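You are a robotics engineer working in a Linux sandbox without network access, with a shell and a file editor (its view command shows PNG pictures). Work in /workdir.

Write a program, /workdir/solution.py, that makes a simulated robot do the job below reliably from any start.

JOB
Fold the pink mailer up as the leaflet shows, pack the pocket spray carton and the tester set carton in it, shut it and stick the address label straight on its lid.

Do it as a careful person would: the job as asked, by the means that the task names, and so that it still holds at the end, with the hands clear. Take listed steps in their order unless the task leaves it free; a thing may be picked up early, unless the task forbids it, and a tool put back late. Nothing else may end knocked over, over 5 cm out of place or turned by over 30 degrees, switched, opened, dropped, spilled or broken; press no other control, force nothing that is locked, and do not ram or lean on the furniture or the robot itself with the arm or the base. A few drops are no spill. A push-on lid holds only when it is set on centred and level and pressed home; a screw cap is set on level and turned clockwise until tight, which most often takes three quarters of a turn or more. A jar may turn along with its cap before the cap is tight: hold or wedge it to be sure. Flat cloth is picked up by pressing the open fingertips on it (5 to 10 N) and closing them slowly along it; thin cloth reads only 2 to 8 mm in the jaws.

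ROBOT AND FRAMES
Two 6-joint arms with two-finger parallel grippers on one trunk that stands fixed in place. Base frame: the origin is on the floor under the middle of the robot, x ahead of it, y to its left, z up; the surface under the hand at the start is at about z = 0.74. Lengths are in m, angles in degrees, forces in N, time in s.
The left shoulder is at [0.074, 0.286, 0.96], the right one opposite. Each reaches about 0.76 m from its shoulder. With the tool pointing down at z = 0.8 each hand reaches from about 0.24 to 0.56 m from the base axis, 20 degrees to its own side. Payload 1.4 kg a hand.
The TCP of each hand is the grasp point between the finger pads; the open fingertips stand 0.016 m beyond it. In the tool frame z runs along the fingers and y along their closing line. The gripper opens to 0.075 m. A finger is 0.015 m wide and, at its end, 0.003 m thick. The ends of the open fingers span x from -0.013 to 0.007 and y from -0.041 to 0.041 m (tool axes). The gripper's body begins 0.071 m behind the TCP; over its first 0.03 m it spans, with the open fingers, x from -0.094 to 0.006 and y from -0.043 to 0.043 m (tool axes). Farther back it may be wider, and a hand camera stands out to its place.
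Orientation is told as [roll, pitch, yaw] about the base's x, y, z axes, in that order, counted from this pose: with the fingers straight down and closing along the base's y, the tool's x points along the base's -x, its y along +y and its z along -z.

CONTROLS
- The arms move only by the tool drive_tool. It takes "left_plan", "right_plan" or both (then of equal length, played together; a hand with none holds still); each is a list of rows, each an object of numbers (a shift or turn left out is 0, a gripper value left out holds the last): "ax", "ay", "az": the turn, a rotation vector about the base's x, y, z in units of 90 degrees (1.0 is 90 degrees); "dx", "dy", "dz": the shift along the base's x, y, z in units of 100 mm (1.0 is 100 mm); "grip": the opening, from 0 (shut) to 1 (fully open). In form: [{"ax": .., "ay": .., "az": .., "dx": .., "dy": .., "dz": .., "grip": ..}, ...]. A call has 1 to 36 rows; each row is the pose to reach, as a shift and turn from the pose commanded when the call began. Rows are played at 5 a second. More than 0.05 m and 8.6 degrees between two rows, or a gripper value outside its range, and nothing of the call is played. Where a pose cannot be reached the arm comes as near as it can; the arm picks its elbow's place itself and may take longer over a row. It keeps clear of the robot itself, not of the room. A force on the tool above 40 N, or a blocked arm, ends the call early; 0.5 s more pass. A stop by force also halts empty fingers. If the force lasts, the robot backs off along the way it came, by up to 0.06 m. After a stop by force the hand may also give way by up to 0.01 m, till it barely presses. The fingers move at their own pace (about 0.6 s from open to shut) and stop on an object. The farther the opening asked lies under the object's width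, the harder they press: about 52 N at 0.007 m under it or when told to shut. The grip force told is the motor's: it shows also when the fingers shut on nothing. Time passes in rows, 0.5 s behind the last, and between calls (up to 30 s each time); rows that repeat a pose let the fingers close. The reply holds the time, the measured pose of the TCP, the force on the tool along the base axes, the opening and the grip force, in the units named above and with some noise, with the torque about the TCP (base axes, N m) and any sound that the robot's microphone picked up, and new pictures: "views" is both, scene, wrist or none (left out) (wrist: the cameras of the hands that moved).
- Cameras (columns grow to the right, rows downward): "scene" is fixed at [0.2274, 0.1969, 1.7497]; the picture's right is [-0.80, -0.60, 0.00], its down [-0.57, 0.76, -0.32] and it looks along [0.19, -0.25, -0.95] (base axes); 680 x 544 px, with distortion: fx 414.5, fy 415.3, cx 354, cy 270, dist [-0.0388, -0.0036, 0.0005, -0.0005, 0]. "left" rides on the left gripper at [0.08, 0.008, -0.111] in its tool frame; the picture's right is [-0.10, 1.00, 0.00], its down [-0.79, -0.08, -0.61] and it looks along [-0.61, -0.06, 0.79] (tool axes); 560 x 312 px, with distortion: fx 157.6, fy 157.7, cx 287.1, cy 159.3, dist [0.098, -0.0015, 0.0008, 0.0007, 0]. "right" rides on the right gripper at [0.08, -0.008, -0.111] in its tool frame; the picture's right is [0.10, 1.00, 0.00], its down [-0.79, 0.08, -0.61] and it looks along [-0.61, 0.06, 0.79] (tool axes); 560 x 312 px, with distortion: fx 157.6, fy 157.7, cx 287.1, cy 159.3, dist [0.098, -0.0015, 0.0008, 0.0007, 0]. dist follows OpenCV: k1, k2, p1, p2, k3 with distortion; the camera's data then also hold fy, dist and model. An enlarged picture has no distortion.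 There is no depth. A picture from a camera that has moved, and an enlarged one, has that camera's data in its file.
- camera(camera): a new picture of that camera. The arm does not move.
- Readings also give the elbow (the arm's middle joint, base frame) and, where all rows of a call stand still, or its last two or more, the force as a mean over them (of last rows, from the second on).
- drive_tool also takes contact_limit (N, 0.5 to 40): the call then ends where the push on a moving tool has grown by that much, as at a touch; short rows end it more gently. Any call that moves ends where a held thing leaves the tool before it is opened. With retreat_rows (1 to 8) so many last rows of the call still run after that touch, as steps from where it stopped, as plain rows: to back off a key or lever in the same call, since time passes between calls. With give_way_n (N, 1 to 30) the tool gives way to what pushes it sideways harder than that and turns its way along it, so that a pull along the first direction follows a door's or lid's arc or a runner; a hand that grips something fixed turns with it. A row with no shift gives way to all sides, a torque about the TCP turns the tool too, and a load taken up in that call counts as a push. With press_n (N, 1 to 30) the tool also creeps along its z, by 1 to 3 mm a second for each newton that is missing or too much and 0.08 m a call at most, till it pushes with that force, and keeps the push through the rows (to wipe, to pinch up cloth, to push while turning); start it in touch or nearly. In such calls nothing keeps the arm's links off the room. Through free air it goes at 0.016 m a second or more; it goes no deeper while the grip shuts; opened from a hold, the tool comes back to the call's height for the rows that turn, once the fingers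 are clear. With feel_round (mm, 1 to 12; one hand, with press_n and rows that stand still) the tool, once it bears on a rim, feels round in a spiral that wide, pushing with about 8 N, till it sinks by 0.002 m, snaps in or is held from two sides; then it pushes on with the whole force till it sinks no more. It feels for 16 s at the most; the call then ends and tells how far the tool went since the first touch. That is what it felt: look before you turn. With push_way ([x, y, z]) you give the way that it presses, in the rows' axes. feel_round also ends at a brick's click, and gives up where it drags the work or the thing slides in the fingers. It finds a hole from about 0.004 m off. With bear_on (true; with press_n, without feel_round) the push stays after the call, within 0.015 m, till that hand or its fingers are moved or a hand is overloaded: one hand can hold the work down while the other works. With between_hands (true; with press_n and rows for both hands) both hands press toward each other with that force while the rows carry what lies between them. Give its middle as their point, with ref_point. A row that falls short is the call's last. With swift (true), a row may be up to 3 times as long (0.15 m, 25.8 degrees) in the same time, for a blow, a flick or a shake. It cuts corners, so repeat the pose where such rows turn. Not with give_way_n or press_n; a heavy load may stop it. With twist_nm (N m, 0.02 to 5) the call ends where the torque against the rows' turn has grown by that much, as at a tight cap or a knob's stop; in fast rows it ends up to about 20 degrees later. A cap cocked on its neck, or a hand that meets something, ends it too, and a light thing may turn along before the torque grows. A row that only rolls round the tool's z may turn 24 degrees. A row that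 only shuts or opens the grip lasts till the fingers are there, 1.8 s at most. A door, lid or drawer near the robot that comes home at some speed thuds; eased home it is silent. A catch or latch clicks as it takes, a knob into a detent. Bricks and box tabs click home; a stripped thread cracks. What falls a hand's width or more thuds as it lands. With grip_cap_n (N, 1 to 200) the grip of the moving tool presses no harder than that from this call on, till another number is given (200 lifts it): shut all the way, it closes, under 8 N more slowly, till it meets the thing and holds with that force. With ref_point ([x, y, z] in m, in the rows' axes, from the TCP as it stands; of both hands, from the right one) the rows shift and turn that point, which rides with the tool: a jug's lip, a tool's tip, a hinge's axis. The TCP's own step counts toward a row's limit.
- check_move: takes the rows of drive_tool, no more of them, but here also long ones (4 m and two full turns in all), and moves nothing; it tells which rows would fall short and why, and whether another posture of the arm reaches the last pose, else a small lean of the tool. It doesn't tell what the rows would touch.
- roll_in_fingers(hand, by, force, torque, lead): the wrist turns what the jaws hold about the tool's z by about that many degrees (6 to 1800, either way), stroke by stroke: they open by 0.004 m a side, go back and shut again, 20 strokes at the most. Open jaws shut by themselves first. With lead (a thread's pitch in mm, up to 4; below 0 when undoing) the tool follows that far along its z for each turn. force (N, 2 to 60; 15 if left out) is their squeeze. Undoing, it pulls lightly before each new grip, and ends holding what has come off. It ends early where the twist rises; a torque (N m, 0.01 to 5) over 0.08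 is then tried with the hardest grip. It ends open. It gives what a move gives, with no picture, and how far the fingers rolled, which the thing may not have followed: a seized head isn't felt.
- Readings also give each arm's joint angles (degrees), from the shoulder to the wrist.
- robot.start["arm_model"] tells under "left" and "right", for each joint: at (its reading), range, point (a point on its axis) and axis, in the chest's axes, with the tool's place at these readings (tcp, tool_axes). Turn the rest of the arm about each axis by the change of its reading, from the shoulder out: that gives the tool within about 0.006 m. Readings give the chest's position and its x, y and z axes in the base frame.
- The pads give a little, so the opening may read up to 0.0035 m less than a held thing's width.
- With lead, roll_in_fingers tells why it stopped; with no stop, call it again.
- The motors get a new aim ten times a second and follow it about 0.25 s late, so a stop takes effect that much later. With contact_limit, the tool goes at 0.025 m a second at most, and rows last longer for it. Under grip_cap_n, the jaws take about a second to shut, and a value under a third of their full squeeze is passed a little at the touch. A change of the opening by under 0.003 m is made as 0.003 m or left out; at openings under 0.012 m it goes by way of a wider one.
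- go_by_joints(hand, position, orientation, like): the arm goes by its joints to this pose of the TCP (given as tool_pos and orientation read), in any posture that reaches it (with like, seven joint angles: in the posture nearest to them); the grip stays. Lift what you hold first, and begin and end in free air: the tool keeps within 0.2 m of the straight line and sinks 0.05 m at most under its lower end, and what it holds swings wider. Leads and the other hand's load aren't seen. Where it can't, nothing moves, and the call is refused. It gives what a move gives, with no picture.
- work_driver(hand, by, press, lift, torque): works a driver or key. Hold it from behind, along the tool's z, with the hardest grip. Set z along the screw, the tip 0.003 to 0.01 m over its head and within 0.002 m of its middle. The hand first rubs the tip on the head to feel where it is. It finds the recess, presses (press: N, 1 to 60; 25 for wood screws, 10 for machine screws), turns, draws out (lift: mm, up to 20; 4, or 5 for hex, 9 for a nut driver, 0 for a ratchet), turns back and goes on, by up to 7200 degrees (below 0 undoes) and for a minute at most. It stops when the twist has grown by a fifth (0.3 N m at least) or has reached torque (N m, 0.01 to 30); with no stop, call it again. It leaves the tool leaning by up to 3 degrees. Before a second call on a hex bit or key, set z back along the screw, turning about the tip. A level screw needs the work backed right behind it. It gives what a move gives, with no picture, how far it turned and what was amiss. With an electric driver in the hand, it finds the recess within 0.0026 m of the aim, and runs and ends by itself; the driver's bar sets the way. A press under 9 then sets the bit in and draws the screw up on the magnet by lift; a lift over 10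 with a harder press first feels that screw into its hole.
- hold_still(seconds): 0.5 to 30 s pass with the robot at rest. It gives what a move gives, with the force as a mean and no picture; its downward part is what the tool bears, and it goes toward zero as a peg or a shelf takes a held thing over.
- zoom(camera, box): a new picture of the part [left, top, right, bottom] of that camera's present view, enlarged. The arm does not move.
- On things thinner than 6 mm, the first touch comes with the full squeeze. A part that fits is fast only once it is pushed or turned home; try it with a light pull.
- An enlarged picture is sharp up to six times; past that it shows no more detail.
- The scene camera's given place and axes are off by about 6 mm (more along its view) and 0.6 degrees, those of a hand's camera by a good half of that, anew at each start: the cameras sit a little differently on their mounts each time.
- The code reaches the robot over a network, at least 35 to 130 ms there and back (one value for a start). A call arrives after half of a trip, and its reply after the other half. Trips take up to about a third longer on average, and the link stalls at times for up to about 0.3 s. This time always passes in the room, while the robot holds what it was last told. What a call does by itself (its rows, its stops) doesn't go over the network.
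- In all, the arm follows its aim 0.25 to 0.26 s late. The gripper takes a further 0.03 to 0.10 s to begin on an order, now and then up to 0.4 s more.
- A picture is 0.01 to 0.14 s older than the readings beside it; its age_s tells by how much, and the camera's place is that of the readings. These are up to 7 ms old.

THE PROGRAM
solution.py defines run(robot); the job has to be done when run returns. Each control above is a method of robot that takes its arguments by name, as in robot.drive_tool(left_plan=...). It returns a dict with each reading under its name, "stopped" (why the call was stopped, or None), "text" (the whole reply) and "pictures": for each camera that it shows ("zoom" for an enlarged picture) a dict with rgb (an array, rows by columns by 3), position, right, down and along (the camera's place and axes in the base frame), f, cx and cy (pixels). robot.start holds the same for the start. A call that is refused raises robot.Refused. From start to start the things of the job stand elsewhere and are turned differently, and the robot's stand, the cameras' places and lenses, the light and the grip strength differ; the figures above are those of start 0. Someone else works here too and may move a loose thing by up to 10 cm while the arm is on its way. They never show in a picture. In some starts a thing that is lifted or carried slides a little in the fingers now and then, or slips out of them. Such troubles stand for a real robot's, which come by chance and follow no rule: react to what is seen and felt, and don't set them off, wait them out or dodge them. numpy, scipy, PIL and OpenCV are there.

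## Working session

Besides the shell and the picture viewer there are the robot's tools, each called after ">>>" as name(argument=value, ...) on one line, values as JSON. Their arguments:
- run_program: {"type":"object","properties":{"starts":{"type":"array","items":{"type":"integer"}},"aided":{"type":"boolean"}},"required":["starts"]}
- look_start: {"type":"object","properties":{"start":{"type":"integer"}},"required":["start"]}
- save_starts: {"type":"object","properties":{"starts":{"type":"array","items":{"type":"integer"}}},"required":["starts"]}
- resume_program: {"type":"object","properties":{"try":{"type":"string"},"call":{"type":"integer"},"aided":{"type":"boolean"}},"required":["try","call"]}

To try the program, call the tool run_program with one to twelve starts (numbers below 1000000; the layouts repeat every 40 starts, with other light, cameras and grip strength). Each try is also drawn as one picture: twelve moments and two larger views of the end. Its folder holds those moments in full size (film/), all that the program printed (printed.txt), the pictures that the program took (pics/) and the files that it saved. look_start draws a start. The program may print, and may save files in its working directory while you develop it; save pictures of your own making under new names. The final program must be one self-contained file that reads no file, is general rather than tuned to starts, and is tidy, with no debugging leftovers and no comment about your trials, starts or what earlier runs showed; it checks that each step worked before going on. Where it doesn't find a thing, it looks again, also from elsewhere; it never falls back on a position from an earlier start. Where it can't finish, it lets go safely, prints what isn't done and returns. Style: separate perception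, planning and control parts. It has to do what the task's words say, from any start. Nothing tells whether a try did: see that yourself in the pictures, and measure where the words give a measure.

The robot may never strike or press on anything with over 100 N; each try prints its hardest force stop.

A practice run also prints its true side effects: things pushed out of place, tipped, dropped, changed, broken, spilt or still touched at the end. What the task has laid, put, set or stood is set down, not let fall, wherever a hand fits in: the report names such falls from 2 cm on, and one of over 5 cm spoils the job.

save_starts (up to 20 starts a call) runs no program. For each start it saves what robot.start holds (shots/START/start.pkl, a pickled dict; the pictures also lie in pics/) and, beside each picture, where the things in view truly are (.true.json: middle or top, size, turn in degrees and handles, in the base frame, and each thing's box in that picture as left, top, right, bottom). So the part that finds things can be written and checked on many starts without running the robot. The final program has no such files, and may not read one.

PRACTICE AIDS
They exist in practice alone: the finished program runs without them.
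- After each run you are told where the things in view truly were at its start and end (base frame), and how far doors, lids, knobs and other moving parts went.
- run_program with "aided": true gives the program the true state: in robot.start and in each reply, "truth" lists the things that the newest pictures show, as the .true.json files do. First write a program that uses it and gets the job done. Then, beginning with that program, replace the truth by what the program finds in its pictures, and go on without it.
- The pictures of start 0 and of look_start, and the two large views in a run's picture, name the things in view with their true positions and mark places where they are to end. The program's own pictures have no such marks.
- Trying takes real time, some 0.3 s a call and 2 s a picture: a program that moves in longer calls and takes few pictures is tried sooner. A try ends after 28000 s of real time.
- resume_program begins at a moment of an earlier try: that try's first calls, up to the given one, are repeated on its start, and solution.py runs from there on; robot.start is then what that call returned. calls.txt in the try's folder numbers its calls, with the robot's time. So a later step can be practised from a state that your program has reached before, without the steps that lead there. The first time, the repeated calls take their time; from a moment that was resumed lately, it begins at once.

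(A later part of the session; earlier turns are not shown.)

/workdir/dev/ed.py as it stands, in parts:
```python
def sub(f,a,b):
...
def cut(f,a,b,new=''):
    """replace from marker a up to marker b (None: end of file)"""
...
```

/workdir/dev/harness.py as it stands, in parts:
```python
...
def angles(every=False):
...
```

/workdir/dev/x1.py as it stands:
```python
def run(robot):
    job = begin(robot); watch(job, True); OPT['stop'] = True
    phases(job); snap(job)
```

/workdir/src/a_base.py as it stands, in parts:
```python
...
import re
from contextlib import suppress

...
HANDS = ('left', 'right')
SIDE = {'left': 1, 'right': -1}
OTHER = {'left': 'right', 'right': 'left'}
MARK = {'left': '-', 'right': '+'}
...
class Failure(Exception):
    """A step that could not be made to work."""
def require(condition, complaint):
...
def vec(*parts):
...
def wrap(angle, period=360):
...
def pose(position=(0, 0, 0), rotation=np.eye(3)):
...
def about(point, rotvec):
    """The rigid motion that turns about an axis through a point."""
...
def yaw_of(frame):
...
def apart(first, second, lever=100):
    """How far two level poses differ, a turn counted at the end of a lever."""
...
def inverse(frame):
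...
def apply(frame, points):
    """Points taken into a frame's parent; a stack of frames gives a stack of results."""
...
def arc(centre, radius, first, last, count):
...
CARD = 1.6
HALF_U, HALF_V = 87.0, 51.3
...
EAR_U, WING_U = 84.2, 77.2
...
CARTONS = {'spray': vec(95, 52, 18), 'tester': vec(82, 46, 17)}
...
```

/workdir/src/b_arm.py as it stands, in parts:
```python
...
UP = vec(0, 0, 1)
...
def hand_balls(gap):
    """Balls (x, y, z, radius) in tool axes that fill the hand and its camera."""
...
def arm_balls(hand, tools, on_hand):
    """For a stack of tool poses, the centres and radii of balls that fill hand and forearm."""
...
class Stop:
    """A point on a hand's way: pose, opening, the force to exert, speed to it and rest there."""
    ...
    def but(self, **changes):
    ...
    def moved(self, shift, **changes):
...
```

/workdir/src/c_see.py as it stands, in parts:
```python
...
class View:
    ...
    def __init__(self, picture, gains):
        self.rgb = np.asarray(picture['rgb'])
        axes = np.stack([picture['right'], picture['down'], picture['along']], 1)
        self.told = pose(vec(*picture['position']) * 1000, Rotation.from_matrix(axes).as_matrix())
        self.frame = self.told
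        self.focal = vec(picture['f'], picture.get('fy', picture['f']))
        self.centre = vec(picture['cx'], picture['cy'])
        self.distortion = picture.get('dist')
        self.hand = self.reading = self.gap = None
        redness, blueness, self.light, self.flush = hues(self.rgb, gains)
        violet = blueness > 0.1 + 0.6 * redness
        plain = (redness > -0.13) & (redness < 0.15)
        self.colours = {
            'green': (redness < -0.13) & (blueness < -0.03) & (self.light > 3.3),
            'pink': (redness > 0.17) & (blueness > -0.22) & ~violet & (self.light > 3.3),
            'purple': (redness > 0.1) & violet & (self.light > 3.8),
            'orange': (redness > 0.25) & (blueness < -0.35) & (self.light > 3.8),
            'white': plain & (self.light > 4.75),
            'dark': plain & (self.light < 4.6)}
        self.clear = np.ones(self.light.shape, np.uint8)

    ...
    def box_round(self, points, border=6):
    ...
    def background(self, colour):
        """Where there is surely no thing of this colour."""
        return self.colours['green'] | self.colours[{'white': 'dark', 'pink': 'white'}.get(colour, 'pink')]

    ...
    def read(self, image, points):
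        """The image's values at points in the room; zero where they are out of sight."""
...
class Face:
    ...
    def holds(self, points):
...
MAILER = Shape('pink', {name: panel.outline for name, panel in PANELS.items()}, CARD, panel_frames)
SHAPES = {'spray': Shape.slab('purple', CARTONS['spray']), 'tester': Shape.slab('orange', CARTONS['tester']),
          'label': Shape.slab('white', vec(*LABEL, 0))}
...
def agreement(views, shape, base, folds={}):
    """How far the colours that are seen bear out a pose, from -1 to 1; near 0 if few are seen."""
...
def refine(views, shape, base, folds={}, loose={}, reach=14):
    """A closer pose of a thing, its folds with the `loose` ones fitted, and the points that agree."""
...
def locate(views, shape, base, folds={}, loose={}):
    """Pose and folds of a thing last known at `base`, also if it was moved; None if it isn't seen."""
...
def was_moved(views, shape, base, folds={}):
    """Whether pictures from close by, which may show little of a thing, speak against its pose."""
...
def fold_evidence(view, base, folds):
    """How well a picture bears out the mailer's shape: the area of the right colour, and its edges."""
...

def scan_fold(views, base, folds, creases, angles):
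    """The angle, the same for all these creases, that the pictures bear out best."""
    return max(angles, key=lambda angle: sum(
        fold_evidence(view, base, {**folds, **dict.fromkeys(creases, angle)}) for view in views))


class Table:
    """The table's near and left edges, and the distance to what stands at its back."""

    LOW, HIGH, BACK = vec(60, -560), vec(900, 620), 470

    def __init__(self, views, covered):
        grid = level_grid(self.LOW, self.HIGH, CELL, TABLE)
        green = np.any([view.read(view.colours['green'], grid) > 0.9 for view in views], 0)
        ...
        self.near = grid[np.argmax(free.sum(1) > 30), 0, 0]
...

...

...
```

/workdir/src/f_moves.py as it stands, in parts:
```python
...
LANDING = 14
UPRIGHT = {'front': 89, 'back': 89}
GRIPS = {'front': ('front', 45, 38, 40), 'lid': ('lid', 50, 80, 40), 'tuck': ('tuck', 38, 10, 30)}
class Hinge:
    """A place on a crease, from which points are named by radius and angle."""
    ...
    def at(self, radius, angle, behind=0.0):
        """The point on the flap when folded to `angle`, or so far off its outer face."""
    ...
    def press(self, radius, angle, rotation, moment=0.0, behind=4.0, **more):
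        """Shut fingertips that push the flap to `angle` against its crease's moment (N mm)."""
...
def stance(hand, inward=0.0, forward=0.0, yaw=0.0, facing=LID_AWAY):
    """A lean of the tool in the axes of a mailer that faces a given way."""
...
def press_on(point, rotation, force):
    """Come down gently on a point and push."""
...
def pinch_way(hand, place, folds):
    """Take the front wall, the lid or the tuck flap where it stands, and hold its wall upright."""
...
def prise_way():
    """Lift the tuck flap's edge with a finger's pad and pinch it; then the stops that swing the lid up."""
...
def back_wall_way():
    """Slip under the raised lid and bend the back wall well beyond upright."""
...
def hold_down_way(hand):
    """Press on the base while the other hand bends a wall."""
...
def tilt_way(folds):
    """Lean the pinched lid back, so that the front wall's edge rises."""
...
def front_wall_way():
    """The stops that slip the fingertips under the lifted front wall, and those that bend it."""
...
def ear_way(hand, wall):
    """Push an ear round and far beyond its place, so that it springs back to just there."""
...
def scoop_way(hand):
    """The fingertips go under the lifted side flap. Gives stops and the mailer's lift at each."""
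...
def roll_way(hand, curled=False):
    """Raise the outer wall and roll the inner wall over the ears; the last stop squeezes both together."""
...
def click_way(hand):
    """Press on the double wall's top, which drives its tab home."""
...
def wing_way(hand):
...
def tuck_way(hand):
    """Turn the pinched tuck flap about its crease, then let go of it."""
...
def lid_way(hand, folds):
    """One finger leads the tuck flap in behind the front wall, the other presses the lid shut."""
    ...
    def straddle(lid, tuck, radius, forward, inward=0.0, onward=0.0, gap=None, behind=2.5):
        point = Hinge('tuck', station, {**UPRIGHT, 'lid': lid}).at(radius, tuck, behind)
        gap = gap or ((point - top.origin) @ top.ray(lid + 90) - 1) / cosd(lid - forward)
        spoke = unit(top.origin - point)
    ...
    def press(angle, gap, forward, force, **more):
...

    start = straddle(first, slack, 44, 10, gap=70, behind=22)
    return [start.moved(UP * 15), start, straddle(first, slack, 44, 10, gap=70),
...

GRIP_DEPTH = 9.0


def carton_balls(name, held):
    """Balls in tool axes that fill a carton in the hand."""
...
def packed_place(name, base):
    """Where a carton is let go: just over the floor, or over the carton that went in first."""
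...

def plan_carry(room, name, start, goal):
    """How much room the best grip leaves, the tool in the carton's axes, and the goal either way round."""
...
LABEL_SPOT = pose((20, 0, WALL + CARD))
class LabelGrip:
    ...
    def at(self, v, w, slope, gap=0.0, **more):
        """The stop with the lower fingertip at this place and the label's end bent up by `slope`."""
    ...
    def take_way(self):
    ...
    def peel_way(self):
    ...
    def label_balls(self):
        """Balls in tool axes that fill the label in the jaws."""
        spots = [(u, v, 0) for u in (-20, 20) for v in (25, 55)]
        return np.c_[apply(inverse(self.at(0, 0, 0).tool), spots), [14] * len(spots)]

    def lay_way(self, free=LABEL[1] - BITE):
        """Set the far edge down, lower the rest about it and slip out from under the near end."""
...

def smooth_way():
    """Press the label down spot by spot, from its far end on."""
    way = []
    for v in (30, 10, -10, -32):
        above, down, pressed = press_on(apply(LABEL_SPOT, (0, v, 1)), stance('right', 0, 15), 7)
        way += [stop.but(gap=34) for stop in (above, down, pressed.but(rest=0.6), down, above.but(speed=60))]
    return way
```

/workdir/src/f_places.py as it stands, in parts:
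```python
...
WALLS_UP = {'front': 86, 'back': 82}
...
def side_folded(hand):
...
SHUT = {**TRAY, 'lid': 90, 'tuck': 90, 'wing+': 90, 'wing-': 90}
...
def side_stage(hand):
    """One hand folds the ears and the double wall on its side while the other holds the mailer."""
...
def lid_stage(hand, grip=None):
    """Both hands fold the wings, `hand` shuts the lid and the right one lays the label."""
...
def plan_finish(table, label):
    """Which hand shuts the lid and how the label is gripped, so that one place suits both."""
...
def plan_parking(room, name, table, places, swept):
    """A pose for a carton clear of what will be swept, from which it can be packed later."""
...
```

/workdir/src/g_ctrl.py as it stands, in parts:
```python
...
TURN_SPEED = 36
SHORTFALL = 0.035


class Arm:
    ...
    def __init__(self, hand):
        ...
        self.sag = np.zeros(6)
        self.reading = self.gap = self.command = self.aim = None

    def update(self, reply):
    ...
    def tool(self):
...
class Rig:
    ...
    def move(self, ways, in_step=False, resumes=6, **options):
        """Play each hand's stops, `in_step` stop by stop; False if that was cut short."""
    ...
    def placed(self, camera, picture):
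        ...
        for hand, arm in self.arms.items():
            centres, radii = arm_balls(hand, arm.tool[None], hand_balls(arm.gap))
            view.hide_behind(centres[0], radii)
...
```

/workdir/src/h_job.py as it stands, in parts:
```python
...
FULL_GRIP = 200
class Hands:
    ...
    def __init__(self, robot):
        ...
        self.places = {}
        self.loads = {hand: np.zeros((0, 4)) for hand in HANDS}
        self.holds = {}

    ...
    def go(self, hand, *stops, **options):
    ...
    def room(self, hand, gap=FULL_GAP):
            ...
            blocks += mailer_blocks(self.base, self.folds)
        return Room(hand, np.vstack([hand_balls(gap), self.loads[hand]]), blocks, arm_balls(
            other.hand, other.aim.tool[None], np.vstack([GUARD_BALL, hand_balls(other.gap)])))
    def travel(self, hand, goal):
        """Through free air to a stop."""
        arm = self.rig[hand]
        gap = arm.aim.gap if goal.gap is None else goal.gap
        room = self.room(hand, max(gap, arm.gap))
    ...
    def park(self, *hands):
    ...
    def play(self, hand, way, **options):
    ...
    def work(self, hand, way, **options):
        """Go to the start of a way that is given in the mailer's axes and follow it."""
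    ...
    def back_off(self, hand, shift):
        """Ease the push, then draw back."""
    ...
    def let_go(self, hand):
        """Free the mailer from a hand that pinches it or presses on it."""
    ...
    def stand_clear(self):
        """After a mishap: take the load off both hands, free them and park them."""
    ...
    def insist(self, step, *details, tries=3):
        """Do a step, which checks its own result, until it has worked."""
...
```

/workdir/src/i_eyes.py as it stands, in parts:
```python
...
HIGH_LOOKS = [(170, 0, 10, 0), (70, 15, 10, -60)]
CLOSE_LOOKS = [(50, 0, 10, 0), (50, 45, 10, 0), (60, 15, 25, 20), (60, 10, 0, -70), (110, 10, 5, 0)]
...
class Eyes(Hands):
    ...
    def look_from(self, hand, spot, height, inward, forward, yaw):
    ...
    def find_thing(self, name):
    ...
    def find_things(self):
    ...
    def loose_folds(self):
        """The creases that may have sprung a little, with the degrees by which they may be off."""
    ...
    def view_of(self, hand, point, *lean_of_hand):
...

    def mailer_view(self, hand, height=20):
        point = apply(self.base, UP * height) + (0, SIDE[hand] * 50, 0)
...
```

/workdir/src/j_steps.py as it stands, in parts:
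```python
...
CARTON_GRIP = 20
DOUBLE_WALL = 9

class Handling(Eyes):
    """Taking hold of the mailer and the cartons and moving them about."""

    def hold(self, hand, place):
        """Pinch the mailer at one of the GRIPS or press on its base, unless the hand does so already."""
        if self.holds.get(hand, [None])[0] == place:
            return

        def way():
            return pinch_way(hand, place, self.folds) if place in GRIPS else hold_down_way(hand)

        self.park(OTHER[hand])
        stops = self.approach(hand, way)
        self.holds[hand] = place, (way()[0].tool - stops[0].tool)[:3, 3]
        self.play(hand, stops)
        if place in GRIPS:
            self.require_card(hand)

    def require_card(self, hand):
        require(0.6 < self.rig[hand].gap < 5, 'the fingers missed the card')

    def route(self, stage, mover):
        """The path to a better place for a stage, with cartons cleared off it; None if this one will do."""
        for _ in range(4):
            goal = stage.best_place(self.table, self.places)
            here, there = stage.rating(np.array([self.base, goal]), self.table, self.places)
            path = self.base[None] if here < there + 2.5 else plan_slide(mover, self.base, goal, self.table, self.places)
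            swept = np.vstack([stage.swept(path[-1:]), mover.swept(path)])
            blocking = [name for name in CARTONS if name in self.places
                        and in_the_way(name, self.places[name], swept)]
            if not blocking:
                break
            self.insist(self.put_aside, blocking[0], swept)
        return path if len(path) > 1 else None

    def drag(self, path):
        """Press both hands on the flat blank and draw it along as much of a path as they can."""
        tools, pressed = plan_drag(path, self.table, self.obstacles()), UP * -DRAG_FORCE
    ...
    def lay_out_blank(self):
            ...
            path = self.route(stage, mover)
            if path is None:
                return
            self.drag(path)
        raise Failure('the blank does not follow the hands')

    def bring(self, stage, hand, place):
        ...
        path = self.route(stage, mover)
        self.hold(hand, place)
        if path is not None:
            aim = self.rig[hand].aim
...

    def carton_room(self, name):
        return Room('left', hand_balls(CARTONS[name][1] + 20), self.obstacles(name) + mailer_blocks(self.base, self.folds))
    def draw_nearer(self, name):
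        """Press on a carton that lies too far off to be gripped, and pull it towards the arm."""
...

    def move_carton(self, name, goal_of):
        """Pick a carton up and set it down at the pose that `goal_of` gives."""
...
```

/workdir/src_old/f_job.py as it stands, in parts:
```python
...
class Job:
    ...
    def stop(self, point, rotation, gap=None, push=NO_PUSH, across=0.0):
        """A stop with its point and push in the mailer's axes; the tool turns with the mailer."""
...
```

View /tmp/m.png

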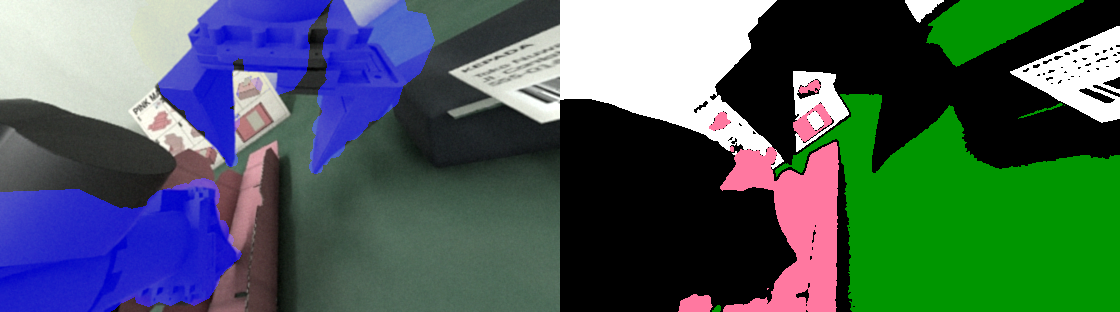

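```bash
cd /workdir && cp -r src /tmp/src_ctx_backup && cat > /tmp/e.py <<'EOF'
exec(open('/workdir/dev/ed.py').read())
sub('a_base.py', "from contextlib import suppress", "from contextlib import contextmanager, suppress")
# ---- perception
sub('c_see.py', """        plain = (redness > -0.13) & (redness < 0.15)
""", """        plain = (redness > -0.13) & (redness < 0.15)
        paper = cv2.morphologyEx(np.uint8(plain & (self.light > 4.75)), cv2.MORPH_CLOSE, np.ones((7, 7))) > 0
""")
sub('c_see.py', """            'white': plain & (self.light > 4.75),
            'dark': plain & (self.light < 4.6)}""", """            'white': plain & paper,
            'dark': plain & ~paper & (self.light < 4.6)}""")
sub('c_see.py', """        return self.colours['green'] | self.colours[{'white': 'dark', 'pink': 'white'}.get(colour, 'pink')]""",
"""        others = {'white': ('pink', 'dark'), 'pink': ('white',)}.get(colour, ('pink',))
        return np.any([self.colours[other] for other in ('green', *others)], 0)""")
cut('c_see.py', "def scan_fold(", "class Table:", '''def fit_fold(view, base, folds, loose, creases, angles):
    """Pose and folds of the mailer when some creases, all alike, may stand at any of these angles."""
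    trials = [{**folds, **dict.fromkeys(creases, angle)} for angle in angles]
    found = locate([view], MAILER, base, folds, loose)
    fits = []
    for place in [base, found[0]] if found else [base]:
        best = max(trials, key=lambda trial: fold_evidence(view, place, trial))
        fits.append(refine([view], MAILER, place, best, loose)[:2])
    return max(fits, key=lambda fit: fold_evidence(view, *fit))


''')
# ---- cargo belongs to the arm
sub('g_ctrl.py', """        self.reading = self.gap = self.command = self.aim = None
""", """        self.cargo = NO_BALLS
        self.reading = self.gap = self.command = self.aim = None

    def balls(self, gap):
        """The balls in tool axes that fill the hand and what it carries."""
        return np.vstack([hand_balls(gap), self.cargo])
""")
sub('g_ctrl.py', "arm_balls(hand, arm.tool[None], hand_balls(arm.gap))", "arm_balls(hand, arm.tool[None], arm.balls(arm.gap))")
sub('g_ctrl.py', "SHORTFALL = 0.035\n", "SHORTFALL = 0.035\nNO_BALLS = np.zeros((0, 4))\n")
sub('h_job.py', "        self.loads = {hand: np.zeros((0, 4)) for hand in HANDS}\n", "")
sub('h_job.py', "np.vstack([hand_balls(gap), self.loads[hand]])", "self.rig[hand].balls(gap)")
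sub('h_job.py', "gap = arm.aim.gap if goal.gap is None else goal.gap", "gap = arm.aim.gap if goal.gap is None or len(arm.cargo) else goal.gap")
# ---- eyes
cut('i_eyes.py', "    def mailer_view(", None, '''    def mailer_view(self, camera, height=20):
        if camera in HANDS:
            return self.view_of(camera, apply(self.base, UP * height) + (0, SIDE[camera] * 50, 0), 35)
        self.park(*HANDS)
        surroundings = apply(self.base, np.c_[arc((0, 0), 250, 0, 330, 12), np.zeros(12)])
        return self.rig.view('scene', self.rig.view('scene').box_round(surroundings))

    def spot_mailer(self, views):
        found = locate(views, MAILER, self.base, self.folds, self.loose_folds())
        if found:
            self.base, self.folds = found
        return bool(found)

    def look(self, hand):
        """Find the mailer anew with this hand's camera, if need be with the scene camera's help."""
        if not self.spot_mailer([self.mailer_view(hand)]):
            self.park(hand)
            views = [self.rig.view('scene'), self.look_from(hand, self.base[:3, 3], 300, 20, 12, 0)]
            require(self.spot_mailer(views) and self.spot_mailer([self.mailer_view(hand)]),
                    'the mailer is not where it was')
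        return MAILER, self.base, self.folds

    def measure(self, camera, creases, angles, height):
        view = self.mailer_view(camera, height)
        self.base, self.folds = fit_fold(view, self.base, self.folds, self.loose_folds(), creases, angles)

    @contextmanager
    def folding(self, camera, creases, aim, angles, height=20):
        """Whether the moves inside go well or not, the creases that they bend are measured afterwards."""
        try:
            yield
        except Failure:
            self.stand_clear()
        self.folds = {**self.folds, **dict.fromkeys(creases, aim)}
        self.measure(camera, creases, angles, height)

    def look_at(self, name):
        """Find a carton or the label anew from close by; search the table if it is gone."""
        hand, shape = 'right' if name == 'label' else 'left', SHAPES[name]
        for attempt in range(4):
            place = self.places[name]
            found = locate([self.view_of(hand, place[:3, 3], 10 * attempt)], shape, place)
            if found:
                self.places[name] = found[0]
                if apart(found[0], place) < 40:
                    return shape, found[0], {}
            else:
                self.park(hand)
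                self.overviews = [self.rig.view('scene')]
                self.find_thing(name)
        raise Failure(f'the {name} cannot be made out')

    def check_cartons(self):
        """Look again at those of the waiting cartons that seem to have been moved."""
        waiting = [name for name in CARTONS if name in self.places]
        views = [self.rig.view('scene')] if waiting else []
        for name in waiting:
            if agreement(views, SHAPES[name], self.places[name]) < -0.2:
                self.look_at(name)
                self.park('left')

    def look_at_lid(self):
        """Find the label that lies on the shut mailer, and the mailer under it."""
        for inward in (0, 25):
            meant = self.base @ LABEL_SPOT
            views = [self.view_of('right', meant[:3, 3], inward)]
            found = locate(views, SHAPES['label'], meant)
            if found:
                bases = self.base, found[0] @ inverse(LABEL_SPOT)
                self.base = max((refine(views, MAILER, base, self.folds) for base in bases),
                                key=lambda fit: fit[2])[0]
                return SHAPES['label'], found[0], {}
        raise Failure('the label is not seen on the lid')

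    def approach(self, hand, sight, way_of, seen=None):
        """Go to the start of a way that is given in a thing's axes, and give the rest of it.

        `sight` looks at the thing, unless it was just `seen`, and again if it seems moved on arrival."""
        before = None
        for _ in range(4):
            shape, place, folds = seen or sight()
            way = [stop.placed(place) for stop in way_of()]
            self.travel(hand, way[0])
            confirmed = before is not None and apart(before, place) < 6
            if confirmed or not was_moved([self.rig.view(hand)], shape, place, folds):
                return way[1:]
            before, seen = place, None
        raise Failure('a thing does not lie still')

    def approach_mailer(self, hand, way_of, looked=False):
        seen = (MAILER, self.base, self.folds) if looked else None
        return self.approach(hand, lambda: self.look(hand), way_of, seen)
''')
# ---- handling
cut('j_steps.py', "class Handling(Eyes):", "    def require_card(", '''class Handling(Eyes):
    """Taking hold of the mailer and the cartons and moving them about."""

    def __init__(self, robot):
        super().__init__(robot)
        self.berth = None

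    def strayed(self):
        """Whether the mailer has left the place that it was brought to."""
        return apart(self.base, self.berth) > 30

    def hold(self, hand, place):
        """Pinch the mailer at one of the GRIPS or press on its base, unless the hand does so already."""
        if self.holds.get(hand, [None])[0] == place:
            return

        def way():
            return pinch_way(hand, place, self.folds) if place in GRIPS else hold_down_way(hand)

        self.park(OTHER[hand])
        stops = self.approach_mailer(hand, way)
        self.holds[hand] = place, (way()[0].tool - way()[1].tool)[:3, 3]
        self.go(hand, *stops)
        if place in GRIPS:
            self.require_card(hand)
            if self.strayed():
                self.slide(hand, [self.berth])

    def slide(self, hand, path):
        """Take the pinched mailer through these poses."""
        aim = self.rig[hand].aim
        held = inverse(self.base) @ aim.tool
        self.go(hand, Stop(), *(Stop(base @ held, speed=80) for base in path), Stop(push=aim.push))
        self.base = self.berth = path[-1]
        self.require_card(hand)

''')
sub('j_steps.py', """None if this one will do.\"\"\"
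        for _ in range(4):""", """None if this one will do.\"\"\"
        self.check_cartons()
        for _ in range(4):""")
sub('j_steps.py', """            if path is None:
                return
            self.drag(path)""", """            if path is None:
                self.berth = self.base
                return
            self.drag(path)""")
cut('j_steps.py', """        self.hold(hand, place)
        if path is not None:""", "    def carton_room", """        self.berth = self.base
        self.hold(hand, place)
        if path is not None:
            self.slide(hand, path[1:])

""")
cut('j_steps.py', "    def move_carton(", None, '''    def has_carton(self, name):
        return abs(self.rig['left'].gap - CARTONS[name][1]) < 6

    def pick_up(self, name, goal_of):
        """Lift a carton by a grip that suits its goal. Gives the tool in its axes, and the goal."""
        def plan():
            return plan_carry(self.carton_room(name), name, self.places[name], goal_of())

        def way():
            ease, held, _ = plan()
            require(ease >= 0, f'the {name} carton cannot be reached')
            grip = Stop(held, CARTONS[name][1] + 20, speed=50)
            return [grip.moved(UP * 35), grip]

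        for _ in range(4):
            if plan()[0] < 0:
                self.draw_nearer(name)
                self.look_at(name)
        grip, = self.approach('left', lambda: self.look_at(name), way, (SHAPES[name], self.places[name], {}))
        self.go('left', grip)
        self.go('left', Stop(gap=0, rest=1.2), grip_cap_n=CARTON_GRIP)
        self.go('left', grip.moved(UP * 25, gap=0))
        return plan()[1:]

    @contextmanager
    def carrying(self, name, held):
        """The moves inside take a lifted carton to its goal, where it is let go; or else it is put back."""
        arm, origin = self.rig['left'], self.places.pop(name)
        arm.cargo = carton_balls(name, held)
        try:
            require(self.has_carton(name), f'the {name} carton slipped from the fingers')
            yield
        except Failure:
            self.places[name] = origin
            if self.has_carton(name):
                above, low = setting_way(origin, held, 25)
                self.travel('left', above)
                self.go('left', low)
            raise
        finally:
            arm.cargo = NO_BALLS
            self.go('left', Stop(gap=CARTONS[name][1] + 5, rest=0.6), grip_cap_n=FULL_GRIP)
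            self.back_off('left', (arm.tool @ inverse(held))[:3, 2] * 80)

    def set_down(self, name, low):
        require(self.has_carton(name), f'the {name} carton slipped from the fingers')
        self.go('left', low)

    def put_aside(self, name, swept):
        self.park('right')
        self.look_at(name)
        spot = plan_parking(self.carton_room(name), name, self.table, self.places, swept)
        held, goal = self.pick_up(name, lambda: spot)
        with self.carrying(name, held):
            above, low = setting_way(pose(UP * 1.5) @ goal, held, 25)
            self.travel('left', above)
            self.set_down(name, low)
            self.places[name] = goal
        self.look_at(name)
        self.park('left')


class Job(Handling):
    """The steps of the leaflet. Each looks at what it has done and fails if that is not right."""

    def __init__(self, robot):
        super().__init__(robot)
        self.label_grip = None

    def raise_back_wall(self):
        flat = self.folds.get('back', 0) < 10
        self.hold('right', 'base')
        if flat and self.strayed():
            self.park('right')
            self.lay_out_blank()
            self.hold('right', 'base')
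        self.look('left')
        with self.folding('left', ['back'], WALLS_UP['back'], range(0, 125, 4), 70):
            if flat:
                pinch, swing = prise_way()
                self.work('left', pinch)
                self.require_card('left')
                self.play('left', swing + back_wall_way())
            else:
                self.work('left', back_wall_way())
        require(self.folds['back'] > 70, 'the back wall does not stand')
        self.park('right')

    def get_under_front_wall(self, under):
        """The left hand tilts the mailer by its lid for the right one, and then holds it down."""
        self.hold('left', 'lid')
        self.look('right')
        self.travel('right', under[0].placed(self.base))
        tilt, standing = tilt_way(self.folds), self.folds['back']
        self.play('left', tilt)
        self.play('right', under[1:])
        self.play('left', tilt[-2:-1])
        self.let_go('left')
        self.folds['back'] = standing - 14
        self.work('left', hold_down_way('left'))
        self.folds['back'] = standing - 4
        self.holds['left'] = 'base', UP * 14

    def raise_front_wall(self):
        under, bend = front_wall_way()
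        with self.folding('scene', ['front'], WALLS_UP['front'], range(0, 125, 4)):
            if self.folds.get('front', 0) < 25:
                self.get_under_front_wall(under)
            else:
                self.hold('left', 'base')
                self.look('right')
                self.work('right', under)
            self.play('right', bend)
        require(self.folds['front'] > 72, 'the front wall does not stand')

    def fold_ear(self, hand, wall):
        ear = f'{wall} ear{MARK[hand]}'
        self.hold(OTHER[hand], 'lid' if (hand, wall) == ('right', 'back') else 'front')
        self.look(hand)
        with self.folding(hand, [ear], 90, range(0, 125, 5)):
            self.work(hand, ear_way(hand, wall))
        require(self.folds[ear] > 65, f'a {wall} ear does not stay in')

    def scoop_side_flap(self, hand):
        """The other hand lifts the mailer, so that this one gets under the flap."""
        holder, (way, lifts) = OTHER[hand], scoop_way(hand)
        held = self.rig[holder].aim
        loose = held.but(push=(0, 0, 0), speed=80)
        self.travel(hand, way[0].placed(self.base))
        self.go(holder, loose, loose.moved(UP * lifts[0]))
        self.play(hand, way[1:2])
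        self.move({holder: [loose.moved(UP * lift, speed=200) for lift in lifts[2:]],
                   hand: [stop.placed(self.base).but(speed=200) for stop in way[2:]]}, in_step=True)
        self.go(holder, loose.but(speed=LANDING), held)
        self.require_card(holder)

    def seat_tab(self, hand):
        """Lean on the inner wall, then free the outer one: the pad drags the tab into its slot."""
        holder, arm = OTHER[hand], self.rig[hand]
        outward = self.base[:3, 0] * -SIDE[hand]
        held, leaning = self.rig[holder].aim, Stop(arm.tool, push=outward * 7.5 + arm.tool[:3, 2] * 6 - UP * 5)
        self.move({hand: [leaning], holder: [Stop(push=outward * -4 - UP * 12)]})
        self.go(hand, leaning.moved(outward * 4 - UP * 2, gap=15, rest=0.8))
        self.move({hand: [Stop(arm.tool)], holder: [held]})
        self.go(hand, Stop(gap=24, rest=0.4))
        self.back_off(hand, arm.tool[:3, 2] * -75)

    def roll_side_wall(self, hand):
        flap = [name + MARK[hand] for name in ('outer', 'top', 'inner')]
        self.hold(OTHER[hand], 'lid' if hand == 'right' else 'front')
        self.look(hand)
        self.rig.heard = ''
        curled = self.folds.get(flap[0], 0) > 20
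        *roll, squeeze = roll_way(hand, curled)
        with self.folding(hand, flap, 90, (0, 25, 50, 90)):
            if curled:
                self.work(hand, roll)
            else:
                self.scoop_side_flap(hand)
                self.play(hand, roll)
            self.play(hand, [squeeze])
            if self.rig[hand].gap > DOUBLE_WALL:
                self.play(hand, [*roll[-2:], squeeze])
            self.seat_tab(hand)
        require(self.folds[flap[0]] > 80, 'a side wall does not stay up')
        self.folds.update(side_folded(hand))

    def lock_side_wall(self, hand):
        if 'click' not in self.rig.heard:
            self.hold(OTHER[hand], 'lid' if hand == 'right' else 'front')
            self.look(hand)
            self.work(hand, click_way(hand))
        require('click' in self.rig.heard, 'a side wall does not lock')
        self.park(hand)

    def pack(self, name):
        self.park('right')
        self.look('left')
        self.look_at(name)
        if not in_tray(name, self.places[name], self.base):
            held, goal = self.pick_up(name, lambda: packed_place(name, self.base))
            goal = inverse(self.base) @ goal
            with self.carrying(name, held):
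                self.set_down(name, *self.approach_mailer('left', lambda: setting_way(goal, held, 70), True))
                self.places[name] = self.base @ pose(goal[:3, 3] * (1, 1, 0) + UP * RESTING_HEIGHT[name])
            self.look_at(name)
        require(in_tray(name, self.places[name], self.base), f'the {name} carton is not in the mailer')
        del self.places[name]

    def fold_wing(self, hand):
        wing = 'wing' + MARK[hand]
        self.hold(OTHER[hand], 'tuck')
        self.look(hand)
        with self.folding(hand, [wing], 100, range(0, 135, 5), 130):
            self.work(hand, wing_way(hand))
        require(self.folds[wing] > 85, 'a wing does not stay in')
        self.park(hand)

    def fold_tuck(self, hand):
        self.hold(hand, 'tuck')
        with self.folding(hand, ['tuck'], 42, range(0, 95, 5), 170):
            self.play(hand, tuck_way(hand))
            del self.holds[hand]
        require(self.folds['tuck'] > 25, 'the tuck flap does not stay bent')

    def shut_lid(self, hand):
        way = self.approach_mailer(hand, lambda: lid_way(hand, self.folds))
        with self.folding(hand, ['lid'], 90, range(0, 95, 5), 50):
            self.go(hand, *way, grip_cap_n=10)
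            self.go(hand, Stop(), grip_cap_n=FULL_GRIP)
            self.folds.update(SHUT)
        if self.folds['lid'] < 66:
            self.folds.update({'tuck': 55, 'wing+': 100, 'wing-': 100})
        require(self.folds['lid'] > 84, 'the lid does not stay shut')
        self.park(hand)

    def take_label(self):
        grip = self.label_grip
        self.look('right')
        self.go('right', *self.approach(
            'right', lambda: self.look_at('label'), lambda: grip.take_way() + grip.peel_way()))

    def lay_label(self):
        arm, way = self.rig['right'], [stop.placed(LABEL_SPOT) for stop in self.label_grip.lay_way()]
        arm.cargo = self.label_grip.label_balls()
        self.go('right', *self.approach_mailer('right', lambda: way, True))
        arm.cargo = NO_BALLS

    def press_label(self):
        self.go('right', *self.approach('right', self.look_at_lid, smooth_way))
        label = self.look_at_lid()[1]
        require(on_lid(inverse(self.base) @ label), 'the label does not lie straight on the lid')

    def get_ready(self):
        self.insist(self.calibrate, HIGH_LOOKS)
        self.find_things()
        self.insist(self.lay_out_blank)
        self.insist(self.calibrate, CLOSE_LOOKS)

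    def fold_walls(self):
        self.insist(self.raise_back_wall)
        self.insist(self.raise_front_wall)

    def fold_sides(self):
        for hand in ('right', 'left'):
            self.insist(self.bring, side_stage(hand), OTHER[hand], 'front')
            self.insist(self.fold_ear, hand, 'front')
            self.insist(self.fold_ear, hand, 'back')
            self.insist(self.roll_side_wall, hand)
            self.insist(self.lock_side_wall, hand)

    def pack_cartons(self):
        for name in CARTONS:
            self.insist(self.pack, name, tries=4)

    def shut(self):
        hand, self.label_grip = plan_finish(self.table, self.places['label'])
        self.insist(self.bring, lid_stage(hand, self.label_grip), OTHER[hand], 'tuck')
        self.insist(self.fold_wing, hand)
        self.insist(self.fold_wing, OTHER[hand])
        self.insist(self.fold_tuck, hand)
        self.insist(self.shut_lid, hand)

    def label(self):
        self.insist(self.take_label)
        self.insist(self.lay_label, tries=1)
        self.insist(self.press_label, tries=2)
''')
open('/workdir/src/k_run.py', 'w').write('''

def run(robot):
    job = Job(robot)
    to_do = {'laying out the blank': job.get_ready, 'raising the front and back walls': job.fold_walls,
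             'folding the side walls': job.fold_sides, 'packing the cartons': job.pack_cartons,
             'shutting the lid': job.shut, 'sticking on the label': job.label}
    try:
        for name in list(to_do):
            to_do[name]()
            del to_do[name]
    except (Failure, robot.Refused) as trouble:
        print(f'Stopped because {trouble}. Not done: {", ".join(to_do)}.')
    job.stand_clear()
''')
# ---- ways
sub('f_moves.py', """GRIP_DEPTH = 9.0
""", """GRIP_DEPTH = 9.0
RESTING_HEIGHT = {'spray': CARD, 'tester': CARD + CARTONS['spray'][2]}
""")
sub('f_moves.py', '''def plan_carry(''', '''def setting_way(goal, held, height):
    low = Stop(goal @ held, 0, speed=40)
    return [low.moved(goal[:3, 2] * height), low]


def in_tray(name, place, base):
    corners = apply(inverse(base) @ place, SHAPES[name].faces['top'].outline)
    return (abs(corners[:, :2]) < (HALF_U, HALF_V + 4)).all()


def plan_carry(''')
cut('f_moves.py', "def smooth_way():", None, '''def smooth_way():
    """Press the laid label down spot by spot, from its far end on."""
    way = []
    for v in (30, 10, -10, -32):
        above, down, pressed = press_on(vec(0, v, 1), stance('right', 0, 15), 7)
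        way += [stop.but(gap=34) for stop in (above, down, pressed.but(rest=0.6), down, above.but(speed=60))]
    return way


def on_lid(label):
    """Whether a label at this pose in the mailer's axes lies straight and wholly on the lid."""
    corners = apply(label, SHAPES['label'].faces['top'].outline)
    return abs(wrap(yaw_of(label), 180)) < 6 and (abs(corners[:, :2]) < (WING_U, HALF_V + 3)).all()
''')
sub('f_moves.py', """        spots = [(u, v, 0) for u in (-20, 20) for v in (25, 55)]
        return np.c_[apply(inverse(self.at(0, 0, 0).tool), spots), [14] * len(spots)]""", """        spots = [(u, v, 0) for u in (-20, 0, 20) for v in (0, 20, 40, 58)]
        return np.c_[apply(inverse(self.at(0, 0, 0).tool), spots), [16] * len(spots)]""")
cut('f_moves.py', "    start = straddle(first, slack, 44, 10, gap=70, behind=22)", "\n\n# ====", '''    home = [press(76, 66, 20, 3), press(90, 70, 15, 5), press(90, 70, 15, 10, rest=8),
            press(90, 70, 15, 0), press(90, 70, 15, 0).moved(UP * 70, speed=100)]
    if first > 66:
        return [press(first, 66, 20, 0).moved(UP * 30), *home]
    start = straddle(0, slack, 44, 10, gap=70, behind=22)
    return [start.moved(UP * 15), start, straddle(0, slack, 44, 10, gap=70),
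            straddle(4, slack + 15, 42, 10, 1.5, 0.3, 70), straddle(6, 78, 42, 8, 3.5, 0.4, 70),
            straddle(8, 92, 40, 6, 3.7, 0.3, 60), straddle(12, 104, 36, 6, 3.7, 0.6),
            straddle(28, 110, 35, 6, 3.2, 1.6), straddle(40, 112, 35, 8, 2, 2),
            *(straddle(lid, 112, 35, lid - 37, 1, 2) for lid in (50, 58, 65)), press(70, 56, 26, 2), *home]
''')
sub('f_moves.py', """        point = Hinge('tuck', station, {**UPRIGHT, 'lid': lid}).at(radius, tuck, behind)
""", """        lid = max(lid, first + lid / 6)
        point = Hinge('tuck', station, {**UPRIGHT, 'lid': lid}).at(radius, tuck, behind)
""")
EOF
python /tmp/e.py && sed -n '/^class Stop/,/^def /p' src/b_arm.py && sed -n '/^def lean/,/^$/p;/^def hand_balls/,/^$/p;/^def tip_at/,/^$/p;/^TIP/p' src/b_arm.py && grep -n "lid_way" -A22 src/f_moves.py | sed -n 1,24p
```

```text
  File "/tmp/e.py", line 28
    """, """        self.cargo = NO_BALLS
         ^^^^^^^^^^^^^^^^^^^^^^^^^^^^^^^^
SyntaxError: invalid syntax. Perhaps you forgot a comma?
```

```bash
cd /workdir && python - <<'EOF'
s=open('/tmp/e.py').read()
a='''""", """        self.cargo = NO_BALLS
        self.reading = self.gap = self.command = self.aim = None

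    def balls(self, gap):
        """The balls in tool axes that fill the hand and what it carries."""
        return np.vstack([hand_balls(gap), self.cargo])
""")'''
b=a.replace('""", """  ','""", \'\'\'  ')[:-4]+"''')"
assert a in s; open('/tmp/e.py','w').write(s.replace(a,b))
EOF
python /tmp/e.py && sed -n '/^class Stop/,/^def /p' src/b_arm.py && sed -n '/^def lean/,/^$/p;/^def hand_balls/,/^$/p;/^def tip_at/,/^$/p;/^TIP/p' src/b_arm.py
```

```text
class Stop:
    """A point on a hand's way: pose, opening, the force to exert, speed to it and rest there."""

    def __init__(self, tool=None, gap=None, push=(0, 0, 0), speed=120.0, rest=0.0):
        self.tool, self.gap, self.push = tool, gap, np.asarray(push, float)
        self.speed, self.rest = speed, rest

    def but(self, **changes):
        return Stop(**{**vars(self), **changes})

    def placed(self, frame):
        return self.but(tool=frame @ self.tool, push=frame[:3, :3] @ self.push)

    def moved(self, shift, **changes):
        return self.but(tool=pose(shift) @ self.tool, **changes)
TIP = vec(1, 0, 16)
def lean(hand, inward=0.0, forward=0.0, yaw=0.0):
    """Tool axes with the fingers tilted from straight down towards the middle and ahead."""
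    s = SIDE[hand]
    return turn((-s * inward, 0, 0)) @ turn((0, -forward, 0)) @ turn((0, 0, s * yaw)) @ DOWN

def tip_at(point, rotation, across=0.0):
    """The tool pose with the fingertips at a point, or the spot `across` from their middle."""
    return pose(point - rotation @ (TIP + (0, across, 0)), rotation)

def hand_balls(gap):
    """Balls (x, y, z, radius) in tool axes that fill the hand and its camera."""
    finger = [(1, 12, 5.5), (-3, 0, 8), (-4, -15, 11), (-22, -16, 10), (-8, -36, 14),
              (-36, -36, 14), (-9, -55, 16), (-42, -55, 16), (-78, -55, 15)]
    wide = max(43, gap / 2 + 28) - 15
    return np.array(
        [(x, s * (gap / 2 + radius * (0.4 - z / 110)), z, radius)
         for x, z, radius in finger for s in (1, -1)]
        + [(x, y, -73, 16) for x in (-80, -56, -32, -8) for y in (-wide, 0, wide)]
        + [(-44, 0, -105, 31), (-44, 0, -132, 31), (*WRIST, 46),
           (25, 0, -100, 12), (55, 0, -112, 12), (85, 0, -118, 24)])
```

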